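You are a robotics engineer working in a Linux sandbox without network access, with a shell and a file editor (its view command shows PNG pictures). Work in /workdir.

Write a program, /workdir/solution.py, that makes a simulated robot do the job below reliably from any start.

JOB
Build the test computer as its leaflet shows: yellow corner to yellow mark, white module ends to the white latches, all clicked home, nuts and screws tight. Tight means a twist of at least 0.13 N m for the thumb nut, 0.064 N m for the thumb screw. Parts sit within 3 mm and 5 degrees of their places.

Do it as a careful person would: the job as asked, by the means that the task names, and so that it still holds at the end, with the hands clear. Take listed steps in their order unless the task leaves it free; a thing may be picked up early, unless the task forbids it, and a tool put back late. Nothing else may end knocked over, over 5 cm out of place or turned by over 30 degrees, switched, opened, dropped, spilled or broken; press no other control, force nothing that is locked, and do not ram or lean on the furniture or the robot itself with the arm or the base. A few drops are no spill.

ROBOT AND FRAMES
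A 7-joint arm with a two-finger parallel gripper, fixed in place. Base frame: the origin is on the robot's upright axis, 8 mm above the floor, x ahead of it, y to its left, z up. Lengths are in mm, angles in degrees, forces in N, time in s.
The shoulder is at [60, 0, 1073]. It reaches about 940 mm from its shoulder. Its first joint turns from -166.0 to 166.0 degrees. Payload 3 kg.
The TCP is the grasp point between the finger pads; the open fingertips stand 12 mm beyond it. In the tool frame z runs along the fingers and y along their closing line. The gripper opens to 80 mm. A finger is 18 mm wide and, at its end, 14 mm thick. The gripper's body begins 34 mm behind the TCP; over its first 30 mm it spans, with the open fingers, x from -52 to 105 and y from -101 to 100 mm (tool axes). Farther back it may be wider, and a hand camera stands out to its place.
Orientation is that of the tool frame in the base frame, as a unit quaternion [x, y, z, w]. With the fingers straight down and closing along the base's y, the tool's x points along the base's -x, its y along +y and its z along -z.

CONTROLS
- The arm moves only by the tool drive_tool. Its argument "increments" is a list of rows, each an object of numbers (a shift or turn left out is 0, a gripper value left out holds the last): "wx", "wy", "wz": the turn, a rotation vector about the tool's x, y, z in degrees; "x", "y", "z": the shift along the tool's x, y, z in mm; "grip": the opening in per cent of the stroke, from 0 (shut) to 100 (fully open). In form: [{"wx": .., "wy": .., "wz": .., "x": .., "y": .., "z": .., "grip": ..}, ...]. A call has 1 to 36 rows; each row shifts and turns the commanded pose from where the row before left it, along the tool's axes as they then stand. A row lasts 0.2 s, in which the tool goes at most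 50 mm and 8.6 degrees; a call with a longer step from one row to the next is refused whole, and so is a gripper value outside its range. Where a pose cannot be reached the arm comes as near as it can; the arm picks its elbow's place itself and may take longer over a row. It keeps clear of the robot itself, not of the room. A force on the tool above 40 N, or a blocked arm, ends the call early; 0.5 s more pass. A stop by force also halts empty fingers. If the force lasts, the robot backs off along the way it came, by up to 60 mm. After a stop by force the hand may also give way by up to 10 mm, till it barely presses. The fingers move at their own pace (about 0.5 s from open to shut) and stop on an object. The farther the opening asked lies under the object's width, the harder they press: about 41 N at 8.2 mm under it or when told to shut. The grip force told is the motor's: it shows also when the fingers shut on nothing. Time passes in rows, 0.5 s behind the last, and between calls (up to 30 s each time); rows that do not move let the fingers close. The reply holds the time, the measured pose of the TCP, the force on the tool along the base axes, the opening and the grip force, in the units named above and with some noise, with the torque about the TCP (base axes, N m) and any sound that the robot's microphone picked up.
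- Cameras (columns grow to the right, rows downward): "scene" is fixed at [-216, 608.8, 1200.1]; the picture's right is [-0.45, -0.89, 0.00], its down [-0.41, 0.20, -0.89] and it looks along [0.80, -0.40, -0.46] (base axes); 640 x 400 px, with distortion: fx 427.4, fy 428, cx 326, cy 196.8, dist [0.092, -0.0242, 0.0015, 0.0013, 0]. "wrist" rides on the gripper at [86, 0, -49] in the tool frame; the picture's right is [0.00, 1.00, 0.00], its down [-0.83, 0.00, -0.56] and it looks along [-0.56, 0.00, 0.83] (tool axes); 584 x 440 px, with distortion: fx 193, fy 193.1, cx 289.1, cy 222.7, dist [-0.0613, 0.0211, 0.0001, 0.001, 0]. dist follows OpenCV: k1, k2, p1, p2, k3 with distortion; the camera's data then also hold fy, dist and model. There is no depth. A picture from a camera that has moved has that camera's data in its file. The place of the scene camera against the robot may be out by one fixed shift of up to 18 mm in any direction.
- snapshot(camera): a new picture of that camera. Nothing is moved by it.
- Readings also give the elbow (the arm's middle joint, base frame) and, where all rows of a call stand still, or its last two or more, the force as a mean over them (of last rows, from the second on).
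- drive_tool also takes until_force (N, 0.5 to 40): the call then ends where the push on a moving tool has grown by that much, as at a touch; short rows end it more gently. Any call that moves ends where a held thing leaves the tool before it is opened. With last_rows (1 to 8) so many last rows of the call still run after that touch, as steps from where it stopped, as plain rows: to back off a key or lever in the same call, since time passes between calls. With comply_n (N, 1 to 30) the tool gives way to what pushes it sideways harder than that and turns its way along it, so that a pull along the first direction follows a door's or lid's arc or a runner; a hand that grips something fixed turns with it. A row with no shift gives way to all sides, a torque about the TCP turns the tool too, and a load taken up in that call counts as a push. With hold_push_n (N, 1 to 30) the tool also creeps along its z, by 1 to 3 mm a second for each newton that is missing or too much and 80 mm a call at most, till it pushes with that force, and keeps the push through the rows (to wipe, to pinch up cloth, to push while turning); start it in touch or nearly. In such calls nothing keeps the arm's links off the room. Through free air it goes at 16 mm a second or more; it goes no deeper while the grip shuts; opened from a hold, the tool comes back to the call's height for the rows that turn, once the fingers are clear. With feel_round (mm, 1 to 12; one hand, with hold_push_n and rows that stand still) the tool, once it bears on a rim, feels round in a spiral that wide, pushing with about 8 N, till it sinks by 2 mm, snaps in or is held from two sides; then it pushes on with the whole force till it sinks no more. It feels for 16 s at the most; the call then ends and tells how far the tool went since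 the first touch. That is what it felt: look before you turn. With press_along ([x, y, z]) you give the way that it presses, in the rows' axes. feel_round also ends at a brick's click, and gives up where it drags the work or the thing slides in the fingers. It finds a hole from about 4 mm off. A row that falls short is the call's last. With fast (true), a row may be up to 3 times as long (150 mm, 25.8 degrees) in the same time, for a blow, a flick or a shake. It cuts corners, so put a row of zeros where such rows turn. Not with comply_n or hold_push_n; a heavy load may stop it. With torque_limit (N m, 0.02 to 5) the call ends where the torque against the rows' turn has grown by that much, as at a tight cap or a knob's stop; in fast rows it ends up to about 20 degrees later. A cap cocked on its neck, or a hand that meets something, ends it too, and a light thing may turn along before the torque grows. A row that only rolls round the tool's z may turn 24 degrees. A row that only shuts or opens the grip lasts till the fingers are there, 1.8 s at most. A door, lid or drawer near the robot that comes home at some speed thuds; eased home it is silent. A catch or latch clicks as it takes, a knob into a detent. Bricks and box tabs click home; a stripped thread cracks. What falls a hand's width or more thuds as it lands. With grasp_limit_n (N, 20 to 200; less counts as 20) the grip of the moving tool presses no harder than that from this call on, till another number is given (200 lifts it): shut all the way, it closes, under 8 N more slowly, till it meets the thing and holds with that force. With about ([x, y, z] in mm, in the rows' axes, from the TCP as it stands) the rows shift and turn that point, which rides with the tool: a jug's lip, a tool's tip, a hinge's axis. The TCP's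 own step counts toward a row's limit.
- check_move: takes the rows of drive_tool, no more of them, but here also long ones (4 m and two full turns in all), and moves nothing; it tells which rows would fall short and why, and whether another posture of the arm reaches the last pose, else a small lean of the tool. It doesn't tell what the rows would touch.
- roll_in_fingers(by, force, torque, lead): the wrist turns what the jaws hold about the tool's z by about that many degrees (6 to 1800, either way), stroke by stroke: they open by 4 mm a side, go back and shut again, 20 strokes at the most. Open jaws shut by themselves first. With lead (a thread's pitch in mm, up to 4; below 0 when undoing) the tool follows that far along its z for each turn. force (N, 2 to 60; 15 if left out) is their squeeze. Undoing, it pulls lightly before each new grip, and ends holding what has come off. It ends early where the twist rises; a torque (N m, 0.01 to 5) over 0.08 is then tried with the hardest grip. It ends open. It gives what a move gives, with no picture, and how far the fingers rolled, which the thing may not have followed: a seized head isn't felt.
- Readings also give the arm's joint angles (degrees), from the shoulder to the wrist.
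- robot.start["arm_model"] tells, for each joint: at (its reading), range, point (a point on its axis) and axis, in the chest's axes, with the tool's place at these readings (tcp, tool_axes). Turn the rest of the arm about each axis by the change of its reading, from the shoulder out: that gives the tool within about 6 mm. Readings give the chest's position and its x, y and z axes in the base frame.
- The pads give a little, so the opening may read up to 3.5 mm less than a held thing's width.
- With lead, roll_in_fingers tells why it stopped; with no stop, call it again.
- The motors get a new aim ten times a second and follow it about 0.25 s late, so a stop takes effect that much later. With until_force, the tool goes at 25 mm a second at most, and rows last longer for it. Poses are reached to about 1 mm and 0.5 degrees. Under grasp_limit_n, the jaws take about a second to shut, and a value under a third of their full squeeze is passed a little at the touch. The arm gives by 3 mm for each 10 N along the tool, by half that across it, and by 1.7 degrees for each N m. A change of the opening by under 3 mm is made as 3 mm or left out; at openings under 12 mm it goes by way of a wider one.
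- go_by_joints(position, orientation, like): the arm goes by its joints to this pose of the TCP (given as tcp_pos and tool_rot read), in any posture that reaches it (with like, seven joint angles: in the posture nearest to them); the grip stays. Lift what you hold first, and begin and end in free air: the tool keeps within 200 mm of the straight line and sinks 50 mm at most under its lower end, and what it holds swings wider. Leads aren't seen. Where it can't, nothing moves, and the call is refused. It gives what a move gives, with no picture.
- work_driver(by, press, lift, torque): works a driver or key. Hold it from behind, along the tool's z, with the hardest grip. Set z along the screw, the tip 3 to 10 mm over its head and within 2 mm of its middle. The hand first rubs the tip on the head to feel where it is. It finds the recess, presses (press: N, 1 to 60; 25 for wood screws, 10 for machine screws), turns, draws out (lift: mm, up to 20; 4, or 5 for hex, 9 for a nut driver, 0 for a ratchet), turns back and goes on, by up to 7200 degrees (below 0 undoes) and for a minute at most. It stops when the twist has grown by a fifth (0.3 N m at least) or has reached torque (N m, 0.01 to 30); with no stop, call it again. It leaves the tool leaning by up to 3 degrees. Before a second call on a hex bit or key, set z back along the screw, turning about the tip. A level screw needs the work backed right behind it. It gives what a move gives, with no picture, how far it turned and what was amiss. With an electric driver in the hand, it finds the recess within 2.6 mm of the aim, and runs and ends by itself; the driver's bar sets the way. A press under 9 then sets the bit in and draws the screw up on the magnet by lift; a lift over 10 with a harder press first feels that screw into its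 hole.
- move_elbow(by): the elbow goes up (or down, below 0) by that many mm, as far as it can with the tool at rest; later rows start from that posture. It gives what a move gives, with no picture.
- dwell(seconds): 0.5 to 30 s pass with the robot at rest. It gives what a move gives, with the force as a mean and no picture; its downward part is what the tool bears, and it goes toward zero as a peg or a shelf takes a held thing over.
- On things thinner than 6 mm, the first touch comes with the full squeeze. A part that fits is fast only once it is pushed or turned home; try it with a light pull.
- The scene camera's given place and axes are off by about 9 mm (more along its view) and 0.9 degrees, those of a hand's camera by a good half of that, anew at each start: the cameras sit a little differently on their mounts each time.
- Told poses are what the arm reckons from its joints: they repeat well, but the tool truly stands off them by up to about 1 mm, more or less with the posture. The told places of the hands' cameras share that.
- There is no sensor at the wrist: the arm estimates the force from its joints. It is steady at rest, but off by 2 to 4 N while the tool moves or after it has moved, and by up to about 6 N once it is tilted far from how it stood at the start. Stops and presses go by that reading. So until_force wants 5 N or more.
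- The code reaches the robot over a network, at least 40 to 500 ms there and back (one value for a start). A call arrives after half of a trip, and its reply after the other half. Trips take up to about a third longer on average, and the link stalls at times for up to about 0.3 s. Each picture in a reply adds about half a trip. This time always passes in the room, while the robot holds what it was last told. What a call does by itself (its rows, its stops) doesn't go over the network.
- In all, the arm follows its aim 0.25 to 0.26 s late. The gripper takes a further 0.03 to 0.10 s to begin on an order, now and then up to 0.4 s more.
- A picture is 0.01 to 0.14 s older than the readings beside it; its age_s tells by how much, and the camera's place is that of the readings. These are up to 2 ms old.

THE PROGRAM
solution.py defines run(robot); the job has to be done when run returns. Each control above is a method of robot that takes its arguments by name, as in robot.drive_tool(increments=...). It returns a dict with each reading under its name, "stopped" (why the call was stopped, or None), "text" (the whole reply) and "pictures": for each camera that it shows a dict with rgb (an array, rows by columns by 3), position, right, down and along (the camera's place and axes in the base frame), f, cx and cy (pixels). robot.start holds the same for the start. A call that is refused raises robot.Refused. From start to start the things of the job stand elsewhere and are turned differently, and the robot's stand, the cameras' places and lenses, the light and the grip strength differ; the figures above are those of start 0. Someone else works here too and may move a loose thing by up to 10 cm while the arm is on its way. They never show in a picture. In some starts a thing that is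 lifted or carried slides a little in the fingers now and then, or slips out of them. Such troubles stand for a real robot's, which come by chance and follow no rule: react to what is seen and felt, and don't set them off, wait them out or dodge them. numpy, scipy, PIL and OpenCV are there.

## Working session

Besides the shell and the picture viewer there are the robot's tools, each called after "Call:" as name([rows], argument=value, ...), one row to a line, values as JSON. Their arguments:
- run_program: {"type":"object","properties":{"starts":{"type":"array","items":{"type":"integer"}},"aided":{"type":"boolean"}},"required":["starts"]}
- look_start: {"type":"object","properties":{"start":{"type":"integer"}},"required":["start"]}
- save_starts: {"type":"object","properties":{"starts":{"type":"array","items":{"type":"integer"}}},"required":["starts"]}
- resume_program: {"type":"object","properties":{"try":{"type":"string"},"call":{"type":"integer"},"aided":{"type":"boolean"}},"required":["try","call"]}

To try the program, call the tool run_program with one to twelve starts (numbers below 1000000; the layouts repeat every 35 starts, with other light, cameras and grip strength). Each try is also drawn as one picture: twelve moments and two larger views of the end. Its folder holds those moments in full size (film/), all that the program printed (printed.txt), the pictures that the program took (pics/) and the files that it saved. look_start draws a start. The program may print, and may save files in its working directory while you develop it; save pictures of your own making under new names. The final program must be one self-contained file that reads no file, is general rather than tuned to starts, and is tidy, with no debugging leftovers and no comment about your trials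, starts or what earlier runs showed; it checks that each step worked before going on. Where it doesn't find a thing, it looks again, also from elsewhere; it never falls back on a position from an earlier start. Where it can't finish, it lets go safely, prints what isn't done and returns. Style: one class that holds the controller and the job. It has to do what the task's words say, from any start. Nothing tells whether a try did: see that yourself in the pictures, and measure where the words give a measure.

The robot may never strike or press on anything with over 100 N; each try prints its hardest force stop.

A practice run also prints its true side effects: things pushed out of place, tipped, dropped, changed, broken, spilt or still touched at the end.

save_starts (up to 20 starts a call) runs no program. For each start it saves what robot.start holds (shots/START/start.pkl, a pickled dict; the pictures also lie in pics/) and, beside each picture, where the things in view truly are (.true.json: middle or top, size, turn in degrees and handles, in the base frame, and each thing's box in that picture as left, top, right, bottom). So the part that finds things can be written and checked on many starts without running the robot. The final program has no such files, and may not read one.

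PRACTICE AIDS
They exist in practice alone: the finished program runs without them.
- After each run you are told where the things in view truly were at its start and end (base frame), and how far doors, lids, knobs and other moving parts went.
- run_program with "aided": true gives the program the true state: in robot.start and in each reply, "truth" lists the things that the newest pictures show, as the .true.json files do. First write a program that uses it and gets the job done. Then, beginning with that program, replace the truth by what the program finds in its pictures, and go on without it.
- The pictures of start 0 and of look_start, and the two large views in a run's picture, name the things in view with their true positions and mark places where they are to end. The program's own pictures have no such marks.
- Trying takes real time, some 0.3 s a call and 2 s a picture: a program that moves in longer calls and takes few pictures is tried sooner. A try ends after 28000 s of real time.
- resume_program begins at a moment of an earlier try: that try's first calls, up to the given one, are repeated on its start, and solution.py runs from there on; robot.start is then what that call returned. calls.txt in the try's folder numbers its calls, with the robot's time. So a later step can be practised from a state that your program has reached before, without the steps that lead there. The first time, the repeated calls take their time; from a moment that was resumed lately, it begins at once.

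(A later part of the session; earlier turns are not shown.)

```bash
cd /workdir && cat src/d_grips.py src/e_arm.py
```

```text
# ---------------------------------------------------------------- grips

TIP, FINGER_WIDTH, HOVER, SLACK = 12.0, 18.0, 38.0, 3.4
FIT, MOVE = "fit", "move"
AROUND = [turn(Z, yaw)[:3, 0] for yaw in range(0, 180, 30)]
LEANS = (0, -15, 15, -30, 30, -45, 45)


def pinches(use, point, closing, along, width, beyond, leans=(0,), spare=14.0, cost=0.0):
    """Grips on a point of a thing, from both sides, whose fingertips end a little beyond that point.

    Each lean turns the tool about the closing line. use tells whether the part can be fitted so, or only moved.
    """
    grips = []
    for lean, roll in itertools.product(leans, (0, 180)):
        slope, side = np.tan(np.radians(abs(lean))), np.copysign(1, lean)
        chord = min(beyond * (slope + 1 / (slope + 1e-9)), FINGER_WIDTH * np.hypot(1, slope))
        tool = (pose(axes_from(along, np.cross(closing, along)), point)
                @ shift(side * (beyond * slope - chord / 2), 0, beyond) @ turn(Y, lean)
                @ shift(side * FINGER_WIDTH / 2, 0, -TIP) @ turn(Z, roll))
        grips.append(Record(use=use, tool=tool, hold=tool, width=width, opening=min(width + spare, 80.0), cost=cost))
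    return grips


def card_grips(kind):
    """A card is fitted by its faces; lying, it is moved by its edges, its tab or its bracket."""
    top = SHAPES[kind].high[0, 2]
    middle, width, upper = (-5.95, 13.5, 56.8) if kind == "graphics card" else (0.0, 1.6, top)
    grips = [grip for depth, spare, cost in ((8, 12, 0), (5.5, 12, 25), (5.5, 6, 40))
             for grip in pinches(FIT, (middle, 0, upper - depth), X, -Z, width, depth, (0, -15, 15), spare, cost)]
    for grip in grips:
        grip.cost += 40 * (grip.tool[1, 0] > 0) + 200 * abs(grip.tool[1, 2])
    for along in (X, -X):
        for y, (beyond, spare, cost) in itertools.product((20, 32, 0, 54, -20), ((7, 14, 0), (3.2, 14, 15), (2.2, 7, 50))):
            foot = 7.0 * (y > 42)
            grips += pinches(MOVE, (0, y, (foot + top) / 2), Z, along, top - foot, beyond, LEANS[:5], spare,
                             cost + abs(y - 20))
        grips += pinches(MOVE, (0, -36, top / 2), Z, along, top, 1.7, LEANS, 8, 160)
        grips += pinches(MOVE, (0, 90, 68.25), Z, along, 1.5, 5, LEANS, 10, 70)
        grips += pinches(MOVE, (-6 * along[0], 77.75, 53), Y, along, 1.5, 4, LEANS[:5], 8, 110)
    return grips


def sink_grips():
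    """Far out, the heat sink is taken with the hand askew; it squares up between the fingers as it is lifted."""
    grips = pinches(FIT, (0, 0, 27), Y, -Z, 56, 8, spare=10)
    for (x, z), skew in itertools.product(((0, 26), (-15, 28), (15, 28), (-29, 30), (29, 30)), (0, -7, 7, -13, 13)):
        for grip in pinches(MOVE, (x, 0, z), Y, -Z, 56, 36 - z, LEANS, 16, 3 * abs(x) + 8 * abs(skew)):
            grip.tool = grip.tool @ turn(X, skew)
            grips.append(grip)
    return grips + [grip for y in (-44, 44) for grip in pinches(MOVE, (0, y, 5.2), X, -Z, 21.5, 4.2, LEANS, cost=150)]


def module_grips():
    grips = [grip for lean in LEANS[:5]
             for grip in pinches(FIT, (0, 0, 34), X, -Z, 6, 3.8 + abs(lean) / 6, (lean,), 6, 3 * abs(lean))]
    return grips + [grip for along, y in itertools.product((X, -X), (0, -25, 25, -50, 50))
                    for grip in pinches(MOVE, (0, y, 19), Z, along, 38, 2.3, LEANS[:5], cost=abs(y))]


def stick_grips():
    grips = pinches(FIT, (0, 0, 36), Y, -Z, 8.4, 8, spare=10) + pinches(FIT, (0, 0, 36), X, -Z, 17.3, 8, cost=20)
    for side, (closing, along, width, beyond) in itertools.product((-1, 1), ((X, Y, 17.3, 3.4), (Y, X, 8.4, 7.3))):
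        grips += pinches(FIT, (0, 0, 33), closing, side * along, width, beyond, (-49, 49), cost=20)
        grips += pinches(MOVE, (0, 0, 28), closing, side * along, width, beyond, LEANS)
    return grips


def knob_grips(kind, head, middle):
    """Grips on a thumb nut or screw: from above, aslant so that it can be set upright, and any that move it."""
    length, beyond = SHAPES[kind].size[2], head / 2 - 1.2
    grips = [grip for closing in AROUND for grip in pinches(FIT, (0, 0, middle), closing, -Z, head, length - middle - 1.5)]
    grips += pinches(FIT, (0, 0, middle), Y, X, head, beyond, (49, 44))
    for angle, (spare, cost) in itertools.product((0, -20, 20, -35, 35, -55, 55, -72, 72, 90), ((14, 0), (6, 60))):
        closing, centre = turn(X, angle)[:3, 1], Z * (middle if abs(angle) < 45 else length / 2)
        points = outline(SHAPES[kind]) - centre
        span = points[np.abs(points @ np.cross(closing, X)) < FINGER_WIDTH / 2] @ closing
        grips += pinches(MOVE, centre + closing * (span.max() + span.min()) / 2, closing, X, np.ptp(span), beyond,
                         (0, -14, 14, -26, 26, -37, 37, -48, 48, -58, 58), spare, cost + {0: 0, 90: 20}.get(angle, 70))
    for grip in [grip for grip in grips if grip.use == MOVE and 0.6 < grip.tool[0, 2] < 0.85 and grip.opening > grip.width + 10]:
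        short = shift(*-5.5 * unit(grip.tool[:3, 2] * (0, 1, 1))) @ grip.tool
        grips.append(Record(**{**vars(grip), "tool": short, "hold": short, "cost": grip.cost + 150}))
    return grips


GRIPS = {
    "processor": [grip for closing in (X, Y) for beyond, cost in ((2.2, 0), (1.2, 30))
                  for grip in pinches(FIT, (0, 0, 1.5), closing, -Z, 37.5, beyond, spare=9, cost=cost)],
    "heat sink": sink_grips(),
    "cooler fan": [grip for closing, width in ((X, 60), (Y, 50)) for use, leans in ((FIT, (0,)), (MOVE, LEANS[1:]))
                   for grip in pinches(use, (0, 0, 9), closing, -Z, width, 6, leans, 10)],
    "memory module": module_grips(),
    "boot stick": stick_grips(),
    "thumb nut": knob_grips("thumb nut", 17.7, 23),
    "thumb screw": knob_grips("thumb screw", 13.5, 19.2),
    **{kind: card_grips(kind) for kind in CARD_SLOTS},
}
GRIPS = {kind: [grip for grip in sorted(grips, key=lambda grip: grip.cost)
                if gap(SHAPES[kind], np.eye(4), hand_shape(grip.opening), grip.tool, 1.0) > 0.3]
         for kind, grips in GRIPS.items()}


def lying(kind, tilt):
    """The pose in which a card or module lies on one of its sides."""
    frames = resting(kind, *(tilt @ turn(Z, pitch) for pitch in np.arange(-4, 4.1, 0.2)))
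    return min(frames, key=lambda frame: carry(frame, SHAPES[kind].middle)[2])


def overhanging(kind):
    """Poses, from the bench's front edge, in which a card or module lies with just a grip's depth over it."""
    grip = max((grip for grip in GRIPS[kind] if grip.use == FIT), key=lambda grip: grip.tool[2, 3])
    tips = carry(grip.tool, [(side * FINGER_WIDTH / 2, 0, TIP) for side in (-1, 1)])
    frames = []
    for flat, skew in itertools.product([lying(kind, tilt) for tilt in FLAT], (0, -12, 12, -24, 24)):
        frame = turn(Z, skew - 90 - heading(flat[:, 2])) @ flat
        frame = shift(-carry(frame, tips)[:, 0].mean(), -carry(frame, tips)[:, 1].max() - 3) @ frame
        if frame[1, 1] > -0.01:
            frames.append(frame)
    return frames


# How a part goes in. Heights over its seat: to come in at, at which it meets it and at which it stops;
# then the push in N, the half length of a slot, and the turn after which it fits again.
ENTRIES = {kind: Record(**dict(zip(("high", "mouth", "stop", "push", "half", "symmetry"), values))) for kind, values in {
    "processor": (25, 2.0, 0, 5, 0, 360), "heat sink": (36, 17, 0, 6, 0, 180), "cooler fan": (25, 5, 0, 32, 0, 180),
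    "memory module": (45, 7, 0, 32, 66.5, 360), "boot stick": (35, 11.2, 0, 32, 0, 180),
    "thumb nut": (40, 14.0, 5.0, 5, 0, 20), "thumb screw": (40, 7.3, 4.8, 4, 0, 20),
    **{kind: (75, 7, 0.5, 32, 42, 360) for kind in CARD_SLOTS}}.items()}

# How a thread is done up: the height of the hand over the seat, the jaws' opening, the turn in one go, the turn
# right after setting it on (both nuts are run down before either is tightened, so the heat sink stays level),
# and the twists in N m that it must and that it should get.
THREADS = {"thumb nut": Record(height=34.8, opening=24, stroke=56, run=2128, twists=(0.145, 0.175)),
           "thumb screw": Record(height=27.5, opening=24, stroke=900, run=3600, twists=(0.085, 0.11))}

# The leaflet's steps, as kinds of parts and their places; within a step the kinds may come in any order.
STEPS = [[("processor", SOCKET)], [("heat sink", SINK_SEAT)], [("thumb nut", (x, y, 15.0)) for x, y in STUDS],
         [("cooler fan", FAN_SEAT)], [("memory module", slot) for slot in MODULE_SLOTS], list(CARD_SLOTS.items()),
         [("thumb screw", (x, y, 64.7)) for x, y in SCREW_HOLES], [("boot stick", PORT)]]
class Builder:
    """The controller of the arm and its camera, and the job that they do."""

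    def __init__(self, robot):
        self.robot = robot
        model = robot.start["arm_model"]
        self.shoulder = np.add(robot.start["chest position"], model["point"][0])
        self.limits = np.array(model["range"])
        self.clicked = False
        self.note(robot.start)
        self.lose_aim()
        self.mount = inverse(self.tool) @ make_view(robot.start["pictures"]["wrist"]).told
        self.mount_error = np.eye(4)
        self.gains = None
        self.covers = {}
        self.scene = None
        self.views = []
        self.board = None
        self.bench = None
        self.edge = None
        self.things = []
        self.held = None
        self.unloaded = np.zeros(3)
        self.todo = [list(step) for step in STEPS]

    # ------------------------------------------------------------ moving

    def note(self, reply):
        self.reading = reply
        self.tool = pose(Rotation.from_quat(reply["tool_rot"]).as_matrix(), reply["tcp_pos"])
        self.opening = reply["opening"]
        self.clicked |= any(sound in str(reply.get("heard")) for sound in ("snap", "click"))
        return reply

    def lose_aim(self):
        self.aim, self.aim_doubt = self.tool, np.diag(spread(1.0, 0.5) ** 2)

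    def rows_for(self, poses, opening=None):
        """The rows that lead through the poses, and the commanded pose at their end; the jaws open late."""
        aim, rows = self.aim, []
        for goal in poses:
            step = step_of(inverse(aim) @ goal)
            step = np.round(np.r_[step[:3], np.degrees(step[3:])], 1)
            aim = aim @ nudge(np.r_[step[:3], np.radians(step[3:])])
            rows.append(dict(zip(("x", "y", "z", "wx", "wy", "wz"), step.tolist())))
            if opening is not None and (opening < self.opening or len(rows) >= len(poses) // 2):
                rows[-1]["grip"] = float(np.clip(opening / 0.8, 0, 100))
        return rows, aim

    def drive(self, poses, opening=None, **options):
        """Sends one row for each pose and keeps track of the commanded pose."""
        for first in range(0, len(poses), 36):
            rows, aim = self.rows_for(poses[first:first + 36], opening)
            carried = adjoint(inverse(aim) @ self.aim)
            self.note(self.robot.drive_tool(increments=rows, **options))
            self.aim, self.aim_doubt = aim, carried @ self.aim_doubt @ carried.T
            if self.reading["stopped"]:
                self.lose_aim()
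                raise RuntimeError(self.reading["stopped"])
            if self.held and self.opening < 0.4 * self.held.width:
                raise RuntimeError(f"the {self.held.kind} slipped")

    def glide(self, *goals, stride=45, opening=None, rest=1, **options):
        """Moves in straight lines through free air; the pose reached tells more about the commanded one."""
        self.drive(subdivide([self.aim, *goals], stride) + [goals[-1]] * rest, opening, **options)
        distance, angle = apart(self.aim, self.tool)
        if distance > 12 or angle > 3:
            self.lose_aim()
            raise RuntimeError("the arm fell short")
        doubt = self.aim_doubt + np.diag(spread(0.05, 0.01) ** 2)
        gain = doubt @ np.linalg.inv(doubt + np.diag(spread(0.32, 0.2) ** 2))
        self.aim = self.aim @ nudge(gain @ step_of(inverse(self.aim) @ self.tool))
        self.aim_doubt = doubt - gain @ doubt
        if apart(self.aim, self.tool)[0] > 1.2:
            self.lose_aim()

    def settle(self, goal, **options):
        """Moves to a pose nearby, as exactly as the arm can."""
        for _ in range(3):
            self.glide(goal, **options)
            distance, angle = apart(goal, self.tool)
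            if distance < 0.8 and angle < 0.5:
                return

    def posture(self, tool):
        """A comfortable posture for a tool pose, or None."""
        found = postures(tool, self.shoulder, self.limits)
        strain = (np.abs(found.swivel) + 6 * np.maximum(12 - found.slack, 0)
                  + 1.5 * np.maximum(np.abs(found.joints[:, 4]) - 75, 0))
        if len(strain) == 0 or strain.min() > 60:
            return None
        best = np.argmin(strain)
        return Record(joints=found.joints[best], wrist=found.wrist[best], elbow=found.elbow[best], strain=strain[best])

    def room(self, shape, frame, limit, ignore=()):
        """How far a shape is from the things on the bench, up to a limit."""
        for thing in self.things:
            if thing.frame is not None and thing is not self.held and not any(thing is each for each in ignore):
                limit = gap(shape, frame, thing.shape, thing.frame, limit)
        return limit

    def lowest(self, tool, opening):
        return carry(tool, outline(hand_shape(opening)))[:, 2].min()

    def off_bench(self, points):
        """How far the nearest of some points is from the bench, above it or in front of its edge."""
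        distances = points[:, 2] - self.bench
        if self.edge is not None:
            distances = np.maximum(distances, (self.edge[:3, 3] - points) @ self.edge[:3, 1])
        return distances.min()

    def clearance(self, tool, opening, limit=20.0, ignore=()):
        """How far the hand is from the bench and what is on it, up to a limit."""
        hand = hand_shape(opening)
        return self.room(hand, tool, min(limit, self.off_bench(carry(tool, outline(hand)))), ignore)

    def reachable(self, tool):
        found = self.posture(tool)
        if found is None:
            return False
        joints = np.array([found.wrist, found.elbow, (found.wrist + found.elbow) / 2])
        return self.off_bench(joints) > 90 and all(self.room(SHAPES["joint"], shift(*joint), 1.0) > 0 for joint in joints)

    def routes(self, goal, joints):
        """Ways to a pose that lead up, round the shoulder and down, the lowest first."""
        ends = [to_polar(self.shoulder, self.aim, self.reading["joint angles"]),
                to_polar(self.shoulder, goal, joints)]
        shares = np.linspace(0, 1, 41)[:, None]
        for lift, inward in ((0, 0), (40, 0), (40, 70), (90, 130), (150, 60), (40, -90)):
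            values = ends[0] + shares * (ends[1] - ends[0])
            values[:, 1] -= inward * np.minimum(1, 3 * np.sin(np.pi * shares[:, 0]))
            path = []
            for tool in (from_polar(self.shoulder, each) for each in values):
                low = self.lowest(tool, self.opening)
                if self.held:
                    low = min(low, carry(tool @ self.held.grip, outline(self.held.shape))[:, 2].min())
                path.append(shift(z=max(0, self.bench + CRUISE + lift - low)) @ tool)
            path = subdivide([self.aim, *path, goal], 7, 1.3)
            kept = [self.aim]
            for tool, following in zip(path, path[1:]):
                if max(np.divide(apart(kept[-1], following), (44, 7.7))) > 1:
                    kept.append(tool)
            yield kept[1:] + [goal]

    def free(self, tool, opening, limit=18.0):
        room = self.clearance(tool, opening, limit)
        return self.room(self.held.shape, tool @ self.held.grip, room) if self.held else room

    def in_reach(self, path):
        rows = self.rows_for(path[::-(len(path) // 36 + 1)][::-1])[0]
        return "would fall short" not in self.robot.check_move(increments=rows)

    def travel(self, goal, opening=None):
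        """Goes to a pose anywhere over the bench."""
        found = self.posture(goal)
        if found is None:
            raise RuntimeError("a pose is out of reach")
        narrow = self.opening if opening is None else min(opening, self.opening)
        ends = min(self.free(self.aim, narrow), self.free(goal, narrow))
        distance, angle = apart(self.aim, goal)
        direct = [subdivide([self.aim, goal], 25)] if distance < 110 and angle < 40 else []
        for path in itertools.chain(direct, self.routes(goal, found.joints)):
            if (all(self.free(tool, narrow) > min(ends - 0.3, ends * 0.6) for tool in subdivide([self.aim, *path], 23))
                    and all(map(self.reachable, path[:-1])) and self.in_reach(path)):
                self.glide(*path, opening=opening, rest=2)
                break
        else:
            say("BY JOINTS", round(ends, 1))  # DEVX
            self.go_by_joints(goal, found.joints, opening)
        if apart(goal, self.tool)[0] > 1.5:
            self.glide(goal)

    def aloft(self, tool):
        """The highest pose in reach over a given one, up to a safe height."""
        poses = [shift(z=rise) @ tool for rise in np.arange(0, self.bench + 330 - tool[2, 3], 20)]
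        return [tool, *itertools.takewhile(self.posture, poses)][-1]

    def go_by_joints(self, goal, joints, opening):
        """The high way round, which also brings the arm into a fresh posture."""
        end = self.aloft(goal)
        self.glide(self.aloft(self.aim))
        self.note(self.robot.go_by_joints(position=end[:3, 3].tolist(), like=joints.tolist(),
                                          orientation=Rotation.from_matrix(end[:3, :3]).as_quat().tolist()))
        self.lose_aim()
        if self.reading["stopped"]:
            raise RuntimeError(self.reading["stopped"])
        self.glide(goal, opening=opening, rest=2)
```

```bash
cd /workdir && cat src/f_sight.py src/f_think.py
```

```text
    # ------------------------------------------------------------ seeing

    def prepare(self, picture, on_hand=True):
        """A picture as a view, with the camera's true place and the parts that the hand hides."""
        view = make_view(picture)
        if on_hand:
            view.eye, view.tool = view.told @ self.mount_error, view.told @ inverse(self.mount)
            view.gains = view.gains if self.gains is None else self.gains
            key = round(self.opening), *np.round(self.mount_error[:3, 3], 1)
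            if key not in self.covers:
                self.covers[key] = cover_of(view, hand_shape(self.opening), view.tool)
            view.cover = self.covers[key]
        elif self.scene:
            view.eye, view.gains = self.scene.eye, self.scene.gains
            view.cover = cover_of(view, hand_shape(self.opening), self.tool)
        return view

    def snap(self, camera="wrist"):
        return self.prepare(self.robot.snapshot(camera=camera)["pictures"][camera], camera == "wrist")

    def viewpoint(self, target, way, distance, leans=(0, -20, -38, 20), rolls=range(-195, 110, 15), ideal=22):
        """The nearest tool pose whose camera sees the target from the given side, well clear of the fingers."""
        bearing = heading(target - self.shoulder)
        now = to_polar(self.shoulder, self.aim, self.reading["joint angles"])[5]
        homeward = unit(self.shoulder + 250 * Z - target)
        options = []
        for lean, roll, (share, farther) in itertools.product(
                leans, rolls, ((0, 1), (0, 1.2), (0, 1.45), (0.3, 1.2), (0.5, 1.6), (0.7, 2.2))):
            toward = unit((1 - share) * unit(np.asarray(way, float)) + share * homeward)
            tool = from_polar(self.shoulder, (bearing, 0, 0, 0, lean, roll))
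            tool[:3, 3] = target + toward * distance * farther - tool[:3, :3] @ self.mount[:3, 3]
            right, down, along = -toward @ (tool @ self.mount)[:3, :3]
            above, aside = np.degrees(np.arctan2([-down, abs(right)], along))
            if -12 < above < 37 and aside < 35 and self.lowest(tool, 80) > self.bench + 85:
                cost = abs(roll - now) + 2 * abs(above - ideal) + 1.5 * aside + 500 * share + 300 * farther
                options.append((cost, len(options), tool))
        for _, _, tool in sorted(options):
            if self.reachable(shift(*-12 * homeward) @ tool) and self.reachable(tool) and self.free(tool, 80) > 15:
                return tool
        return None

    def look(self, target, way=Z, distance=150.0, **wishes):
        tool = self.viewpoint(np.asarray(target, float), way, distance, **wishes)
        if tool is None:
            return []
        self.travel(tool, None if self.held else 80)
        return [self.snap()]

    def spot_board(self, views):
        """The likeliest pose of the board, which faces the robot, in these views."""
        guesses = []
        for view in views:
            for pixel in blobs(cv2.blur(likeness(colours(view, all_pixels(view, 1)), "teal"), (13, 13)) > 0.2, 300)[:3]:
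                for drop in range(190, 440, 25):
                    place = on_level(view, pixel, self.shoulder[2] - drop)
                    if norm(place[:2] - self.shoulder[:2]) < 800:
                        guesses += [shift(*place) @ turn(Z, heading(place) - yaw) for yaw in range(15, 166, 10)]
        found = search_shape(views, SHAPES["board"], guesses, spread(15, (0, 0, 6)), rounds=14) if guesses else []
        return found[0] if found and found[0].share > 0.1 else None

    def set_board(self, frame):
        """Takes a pose for the board, and for what is known to stand round it."""
        self.board, self.bench, self.things = frame, frame[2, 3] + BENCH, []
        self.add("board", frame).fitted = True
        self.add("backdrop", frame @ BACKDROP)

    def white_balance(self, views):
        """Takes the bench round the board for grey."""
        ring = [(x, y, BENCH) for x in range(-200, 201, 10) for y in range(-200, 220, 10) if y < -145 or y > 190]
        greys = []
        for view in views:
            points = carry(self.board, ring)
            points = points[in_sight(view, points, [screen(SHAPES["board"], self.board)], 3.0)]
            greys.append(sample(view.image, project(view, points))[:, :3])
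        for view in views:
            view.gains = np.float32(0.55 / np.median(np.vstack(greys), axis=0))
        return views[0].gains

    def find_board(self):
        """Finds the board, and on it the true place of the hand's camera."""
        height = self.tool[2, 3]
        views = [self.prepare(self.robot.start["pictures"][name], name == "wrist") for name in ("scene", "wrist")]
        for bearing in (None, 30, -20, 75, -65):
            if bearing is not None:
                self.travel(from_polar(self.shoulder, (bearing, 430, height, 0, 0, 0)))
                views = [self.snap()]
            found = self.spot_board(views)
            self.bench, self.things = height - 300, []
            if found is None:
                continue
            place = found.frame[:3, 3] - self.shoulder
            views = views[-1:]
            for inward, roll in ((110, 0), (0, -35)):
                self.travel(from_polar(self.shoulder, (heading(place), norm(place[:2]) - inward,
                                                       min(height, found.frame[2, 3] + 240), 0, 0, roll)))
                views.append(self.snap())
            self.set_board(found.frame)
            self.gains = self.white_balance(views)
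            found = self.spot_board(views)
            if found is not None and found.share > 0.35 and self.calibrate(views[1:], found.frame):
                return
        raise RuntimeError("the board was not found")

    def calibrate(self, views, frame):
        """Looks at the board from all round; tells whether the pictures agree."""
        shape = SHAPES["board"]
        self.set_board(fit_shape(views[-1:], shape, frame, spread(20, (0.01, 0.01, 5)), reaches=(10, 7, 5, 3, 2))[0])
        score = 0.0
        for roll, way in ((-80, (0.1, -0.1, 1)), (-110, (-0.5, -0.3, 1)), (-180, (0, -0.25, 1)), (-170, (0, 0.35, 1)),
                          (0, (0, -0.55, 1)), (10, (0, 0.1, 1)), (85, (0.1, -0.3, 1))):
            views += self.look(self.board[:3, 3], self.board[:3, :3] @ way, 215, rolls=(roll,), ideal=12)
            frame, self.mount_error, score = fit_mount(views, shape, self.board, self.mount_error, (12, 8, 5, 3))
            self.set_board(frame)
        self.gains = self.white_balance(views)
        frame, self.mount_error, score = fit_mount(views, shape, self.board, self.mount_error, (3, 2, 1.5))
        self.set_board(frame)
        self.views = views
        return score > 0.15

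    def calibrate_scene(self):
        """Finds the true place of the scene camera from the board in its first picture."""
        view = make_view(self.robot.start["pictures"]["scene"])
        self.white_balance([view])
        frame = search_shape([view], SHAPES["board"], [self.board], spread(12, 0.1), rounds=14)[0].frame
        frame, score = fit_shape([view], SHAPES["board"], frame, spread(10, 0.9), reaches=(6, 4, 3, 2, 1.5))
        view.eye = self.board @ inverse(frame) @ view.eye
        self.scene = view if score > 0.15 else None
        say("scene", round(score, 2), fmt(inverse(self.board) @ frame))  # DEVX

    def follow_board(self, views):
        """Checks in fresh views that the board is where it was; if not, all that is fitted has gone with it."""
        frame, _ = fit_shape(views, SHAPES["board"], self.board, spread((4, 4, 0.01), (*LEVEL, 1.5)),
                             reaches=(8, 5, 3, 2), screens=self.screens(self.things[0]))
        distance, angle = apart(frame, self.board)
        if distance > 0.8 or angle > 0.3:
            say("BOARD MOVED", fmt(inverse(self.board) @ frame))  # DEVX
            for thing in self.things:
                thing.frame = frame @ inverse(self.board) @ thing.frame if thing.fitted else thing.frame
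            self.board = frame

    def survey(self):
        """Pictures of the whole work area."""
        views = []
        for x, y in ((-100, -160), (-250, -120), (-400, -110), (-420, 60), (-330, 200), (-205, 60), (-120, 190),
                     (110, 190), (290, 170), (430, 120), (410, -70), (230, -110)):
            views += self.look(carry(self.board, (x, y, BENCH)), Z, 230, ideal=5, rolls=range(-30, 31, 15)) or self.look(
                carry(self.board, (x, y, BENCH)), Z, 230)
        return views

    def add(self, kind, frame=None):
        self.things.append(Record(kind=kind, shape=SHAPES[kind], frame=frame, merit=0.0, fitted=False, askew=False,
                                  tight=False, place=None, failed=[]))
        return self.things[-1]

    def screens(self, *but):
        return [screen(thing.shape, thing.frame) for thing in self.things
                if thing.frame is not None and thing.kind not in ("other work", "pedestal")
                and not any(thing is each for each in (self.held, *but))]

    def sightings(self, thing, views, near=None, within=170):
        """Poses that the views suggest for a thing, anywhere on the bench or near a place; the likeliest first."""
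        kind, doubt = thing.kind, leeway(thing.kind, thing.askew)
        mates = [other for other in self.things if other is thing or {kind, other.kind} in NESTED]
        overlap = -min(3.0, 0.3 * thing.shape.size.min())
        for frame in self.hunches(thing):
            found = max((judge(views, kind, each, doubt / 2, self.screens(thing), (8, 5, 3, 2, 1.5))
                         for each in [frame] + twins(kind, frame)), key=lambda each: each.merit)
            found.merit *= thing.askew or self.room(thing.shape, found.frame, 1.0, mates) > overlap
            yield found
        xs, ys = np.arange(-550, 520, 3.0), np.arange(-205, 320, 3.0)
        if near is not None:
            x, y, _ = np.clip(carry(inverse(self.board), near), (-550, -205, 0), (520, 320, 0))
            xs, ys = xs[np.abs(xs - x) < within], ys[np.abs(ys - y) < within]

        def on_top_of(bases, rise):
            screens = self.screens(thing, *bases)
            grid = carry(self.board, np.stack(np.meshgrid(xs, ys, BENCH + rise), axis=-1)[:, :, 0])
            for place in spots(views, kind, grid, screens):
                if not bases or any(gap(thing.shape, shift(*place), base.shape, base.frame, 20.0) < 20 for base in bases):
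                    found = identify(views, kind, place, self.bench + rise, doubt, screens)
                    found.merit *= self.room(thing.shape, found.frame, 1.0, mates) > overlap
                    yield found

        searches = [on_top_of([], 0)]
        if thing.askew:
            searches += [on_top_of(self.things[:1], -BENCH), on_top_of([
                other for other in self.things if other.kind in STANDS and other.frame is not None], 12)]
        for each in itertools.zip_longest(*searches):
            yield from filter(None, each)

    def seek(self, thing, views, near=None, tries=4, within=170):
        """The best of the first few sightings."""
        best = Record(frame=None, merit=0.0)
        for count, found in enumerate(itertools.islice(self.sightings(thing, views, near, within), tries if views else 0)):
            best = max(best, found, key=lambda each: each.merit)
            if best.merit > max(1.0 - 0.1 * count, 0.75):
                break
        return best

    def hunches(self, thing):
        """Poses worth a try: where a thing was last seen, and cards and their rack together."""
        frames = [] if thing.frame is None else [thing.frame]
        for other in self.things:
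            if other.frame is not None and other.kind == "card rack" and thing.kind in RACK_SLOTS:
                frames += [other.frame @ turn(Z, yaw) @ shift(*RACK_SLOTS[thing.kind]) for yaw in (0, 180)]
            if other.frame is not None and other.kind in RACK_SLOTS and thing.kind == "card rack" and other.frame[2, 2] > 0.9:
                level = shift(*other.frame[:2, 3], self.bench) @ turn(Z, heading(other.frame[:, 1]) - 90)
                frames.append(level @ shift(x=-RACK_SLOTS[other.kind][0]))
        return frames

    def take_stock(self, views):
        """Finds the parts, and what stands round them; what was found first helps with the rest."""
        shape, doubt = SHAPES["leaflet"], spread((40, 40, 0.5), (*LEVEL, 6))
        nearest = sorted(views, key=lambda view: -sharpness(view, (self.board @ BACKDROP)[:3, 3]))[:5]
        fits = [fit_shape(nearest, shape, self.board @ shift(x, y + 250) @ turn(Z, yaw) @ shift(y=-250) @ BACKDROP, doubt,
                          reaches=(14, 8, 4, 2), screens=self.screens()[:1])
                for x in (-40, 0, 40) for y in (-45, -15, 15) for yaw in (-5, 5)]
        edge = self.board @ FRONT_EDGE
        self.edge = fit_shape([view for view in views if (inverse(edge) @ view.eye)[1, 3] < 155], SHAPES["bench"], edge,
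                              spread((0.01, 20, 0.01), (*LEVEL, 3)), anchor=edge, reaches=(10, 6, 3, 2))[0]
        self.things[1:] = []
        self.add("pedestal", shift(*self.shoulder))
        self.add("flanks", self.board @ BACKDROP)
        self.add("other work", self.board @ shift(z=BENCH))
        self.add("leaflet", max(fits, key=lambda fit: fit[1])[0])
        wanted = [self.add(kind) for kind in STOCK]
        for thing in wanted:
            found = self.seek(thing, views, tries=6)
            if found.merit > 0.4:
                thing.frame, thing.merit = found.frame, found.merit
        for thing in wanted:
            frame = thing.frame
            if thing.merit < (0.8 if thing.kind in GROUPS else 0.5) and thing.kind not in GRIPS and not self.examine(thing):
                if thing.kind in GROUPS:
                    raise LookupError(f"no sight of the {thing.kind}")
                thing.frame = frame
        self.unpack()

    def unpack(self):
        """Tells apart the things that were found together with their stands."""
        for group in [thing for thing in self.things if thing.kind in GROUPS]:
            self.things = [thing for thing in self.things if thing is not group]
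            for kind, offset in GROUPS[group.kind]:
                self.add(kind, None if group.frame is None else group.frame @ shift(*offset))

    def close_views(self, place, size):
        """Pictures of a place from above and from two sides."""
        inward = unit(np.r_[(self.shoulder - place)[:2], 0])
        sideward = np.cross(Z, inward)
        views = []
        for way in (Z + 0.1 * inward, Z + 0.6 * sideward + 0.3 * inward, Z - 0.6 * sideward + 0.3 * inward):
            views += self.look(place, way, 120 + 0.25 * size, ideal=15)
        return views

    def leads(self, thing):
        """Poses at which to look for a thing: where it was, round about there, then all over the bench."""
        last = thing.frame
        if last is not None:
            yield last
            place = carry(last, thing.shape.middle)
            found = self.seek(thing, self.close_views(place, 300), place, tries=8)
            if found.merit > 0.3:
                yield found.frame
        for fresh in (False, True):
            self.views = self.survey() if fresh else self.views
            found = sorted(itertools.islice(self.sightings(thing, self.views), 14), key=lambda each: -each.merit)
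            yield from (each.frame for each in found[:4] if each.merit > 0.15)

    def examine(self, thing):
        """Takes close pictures of a thing and fits its pose; returns the pictures, or none if it is not found."""
        for frame in self.leads(thing):
            for _ in range(3):
                thing.frame, place = frame, carry(frame, thing.shape.middle)
                views = self.close_views(place, thing.shape.size.max())
                found = self.seek(thing, views, place, within=120)
                say("close", thing.kind, round(found.merit, 2), found.frame is not None and fmt(inverse(self.board) @ found.frame))  # DEVX
                if found.merit < 0.6:
                    break
                frame = found.frame
                if norm(carry(frame, thing.shape.middle) - place) < 25:
                    thing.frame, thing.merit = frame, found.merit
                    return views
            thing.frame = None
        return []
    # ------------------------------------------------------------ planning

    def strain(self, thing, frame, grip, opening):
        """How awkward it is to have a thing in a grip at a pose; infinite if it cannot be done."""
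        tool, hand = frame @ grip.tool, hand_shape(opening)
        scrape = max(0.0, 0.3 - self.off_bench(carry(tool, outline(hand))))
        if scrape > 2:
            return np.inf
        mates = [each for each in self.things if each is thing or (
            grip.use == FIT and each.kind == thing.kind == "memory module")]
        room = 10.0
        for back in (0, 15, HOVER):
            room = self.room(hand, tool @ shift(z=-back), room, mates)
            if room < 0.4:
                return np.inf
        if not all(self.reachable(each) for each in (tool, tool @ shift(z=-HOVER), shift(z=60) @ tool)):
            return np.inf
        return (grip.cost + self.posture(tool).strain + 40 * (1 + tool[2, 2]) + 100 / max(room, 1.0) + 40 * scrape
                + 60 * sum(each is grip for each in thing.failed))

    def best_move(self, thing, grips, goals):
        """The easiest way to one of the goals in one of the grips; both come with what they cost elsewhere."""
        best = Record(cost=np.inf)
        pairs = sorted(itertools.product(grips, goals), key=lambda pair: pair[0][0] + pair[1][0])
        for (first, grip), (last, goal) in pairs:
            if first + last + 25 >= best.cost:
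                break
            cost = first + last + self.strain(thing, goal, grip, grip.width + SLACK)
            if cost < best.cost:
                best = Record(cost=cost, thing=thing, grip=grip, goal=goal, final=False)
        return best

    def picks(self, thing, frame):
        """The grips in which a thing can be taken from a pose, with their costs; the plainest grips first."""
        priced = ((self.strain(thing, frame, grip, grip.opening), grip) for grip in GRIPS[thing.kind])
        return (each for each in priced if each[0] < np.inf)

    def open_places(self, thing, count):
        """Places on the bench with room all round, well within reach."""
        flat = np.array([(x, y, 0) for x in range(-450, 481, 15) for y in range(30, 400, 15)])
        grid = carry(self.edge, flat)
        room = np.min([distance_to(other.shape, carry(inverse(other.frame), grid + 5 * Z))
                       for other in self.things if other is not thing and other.frame is not None], axis=0)
        size = thing.shape.size.max()
        worth = (np.minimum(room, 60 + size / 3) + np.minimum(flat[:, 1], 45 + size / 3)
                 - np.abs(norm((grid - self.shoulder)[:, :2]) - 520) / 6)
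        for _ in range(count):
            place = grid[np.argmax(worth)]
            worth[norm(grid - place) < 70] = -np.inf
            yield place

    def stopovers(self, thing):
        """Poses in which a thing can be laid down on its way."""
        rests, frames = TRAITS[thing.kind].rests[:2 if thing.kind == "thumb nut" else 1], []
        if ENTRIES[thing.kind].half:
            rests = [lying(thing.kind, tilt) for tilt in FLAT]
            frames = [self.edge @ shift(x) @ frame for frame in overhanging(thing.kind) for x in range(-510, 481, 30)]
        for place, rest, yaw in itertools.product(self.open_places(thing, 8 // len(rests)), rests, range(0, 360, 20)):
            frame = shift(*place) @ turn(Z, yaw) @ rest
            if carry(inverse(self.edge) @ frame, outline(thing.shape))[:, 1].min() > 15:
                frames.append(frame)
        return [frame for frame in frames if self.room(thing.shape, frame, 15.0, [thing]) > 10]

    def plan(self, thing, seats):
        """The next move of a thing: to one of its seats, else to a stopover that leads there; or None."""
        loose = [other for other in self.things if other.kind in GRIPS and not other.fitted and other is not thing]
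        picks = list(itertools.islice(self.picks(thing, thing.frame), 30))
        if not picks or any(gap(thing.shape, seats[0] @ shift(z=height), other.shape, other.frame, 2.0) < 1
                            for other in loose if other.frame is not None for height in (0, 10, 25)):
            return None
        goals, grips = [(0.0, seat) for seat in seats], [grip for grip in GRIPS[thing.kind] if grip.use == FIT]
        move = self.best_move(thing, [pick for pick in picks if pick[1].use == FIT], goals)
        move.final = True
        for _ in range(2):
            if move.cost < np.inf:
                break
            onward = [(self.best_move(thing, [(0.0, grip)], goals).cost, grip) for grip in grips]
            goals = [(self.best_move(thing, onward, [(0.0, frame)]).cost, frame) for frame in self.stopovers(thing)]
            move = self.best_move(thing, picks, goals)
            grips = GRIPS[thing.kind][:60]
        return move if move.cost < np.inf else None

    def pushing_pose(self, thing, way, length):
        """The best tool pose from which a fingertip can push a thing along the bench, or None."""
        points = carry(thing.frame, outline(thing.shape))
        middle = np.r_[points.mean(0)[:2], max(points[:, 2].min(), self.bench)]
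        behind = middle + way * min((points - middle)[np.abs((points - middle) @ np.cross(Z, way)) < 12] @ way)
        best = Record(cost=np.inf)
        for (opening, tilt), lean, yaw in itertools.product(
                ((4, 0), (80, -14), (80, 14), (80, -30), (80, 30)), (0, -15, 15, -35, 35, -50, 50), range(0, 360, 15)):
            cost = abs(tilt) + abs(lean) + 30 * abs(np.sin(np.radians(2 * yaw)))
            if cost + 20 >= best.cost:
                continue
            hand, tool = hand_shape(opening), turn(Z, heading(way) + yaw) @ DOWNWARD @ turn(Y, lean) @ turn(X, tilt)
            corners = carry(tool, outline(hand))
            tips = corners[corners[:, 2] < corners[:, 2].min() + 8]
            tool[:3, 3] = behind - np.r_[tips.mean(0)[:2], tips[:, 2].min() - 0.3]
            tool[:3, 3] -= way * (max((tips - tips.mean(0)) @ way) + 6)
            tools = [shift(*way * length * share) @ tool for share in (0, 1, 0.5)]
            tools += [shift(z=height) @ each for each in tools[:2] for height in (20, HOVER)]
            if all(self.clearance(each, opening, 4.0, [thing]) > 0 and self.room(hand, each, 4.0, [thing]) > 3
                   and self.reachable(each) for each in tools) and all(
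                       gap(hand, shift(z=height) @ tool, thing.shape, thing.frame, 2.0) > 1 for height in (0, 10, 20)):
                best = min(best, Record(cost=cost + self.posture(tool).strain, thing=thing, tool=tool, opening=opening,
                                        push=way * length, grip=None), key=lambda each: each.cost)
        return best if best.cost < np.inf else None

    def plan_shove(self, thing):
        """A push that brings a thing toward a place where it can be gripped well, or None."""
        ways = [turn(Z, yaw)[:3, :3] @ self.edge[:3, 0] for yaw in range(0, 360, 15)]
        ways.sort(key=lambda way: way @ (thing.frame[:3, 3] - self.shoulder))
        needed = self.room(thing.shape, thing.frame, 4.0, [thing]) - 1.5
        if carry(thing.frame, outline(thing.shape))[:, 2].min() > self.bench + 3:
            return None
        for distance in range(15, 226, 15):
            for way in list(ways):
                frame = shift(*way * distance) @ thing.frame
                if (self.room(thing.shape, frame, 4.0, [thing]) < needed
                        or carry(inverse(self.edge) @ frame, thing.shape.middle)[1] < 25):
                    ways = [each for each in ways if each is not way]
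                elif distance % 45 == 0 and len(list(itertools.islice(self.picks(thing, frame), 4))) == 4:
                    shove = self.pushing_pose(thing, way, min(distance + 6, 70))
                    if shove:
                        return shove
                    ways = [each for each in ways if each is not way]
        return None
```

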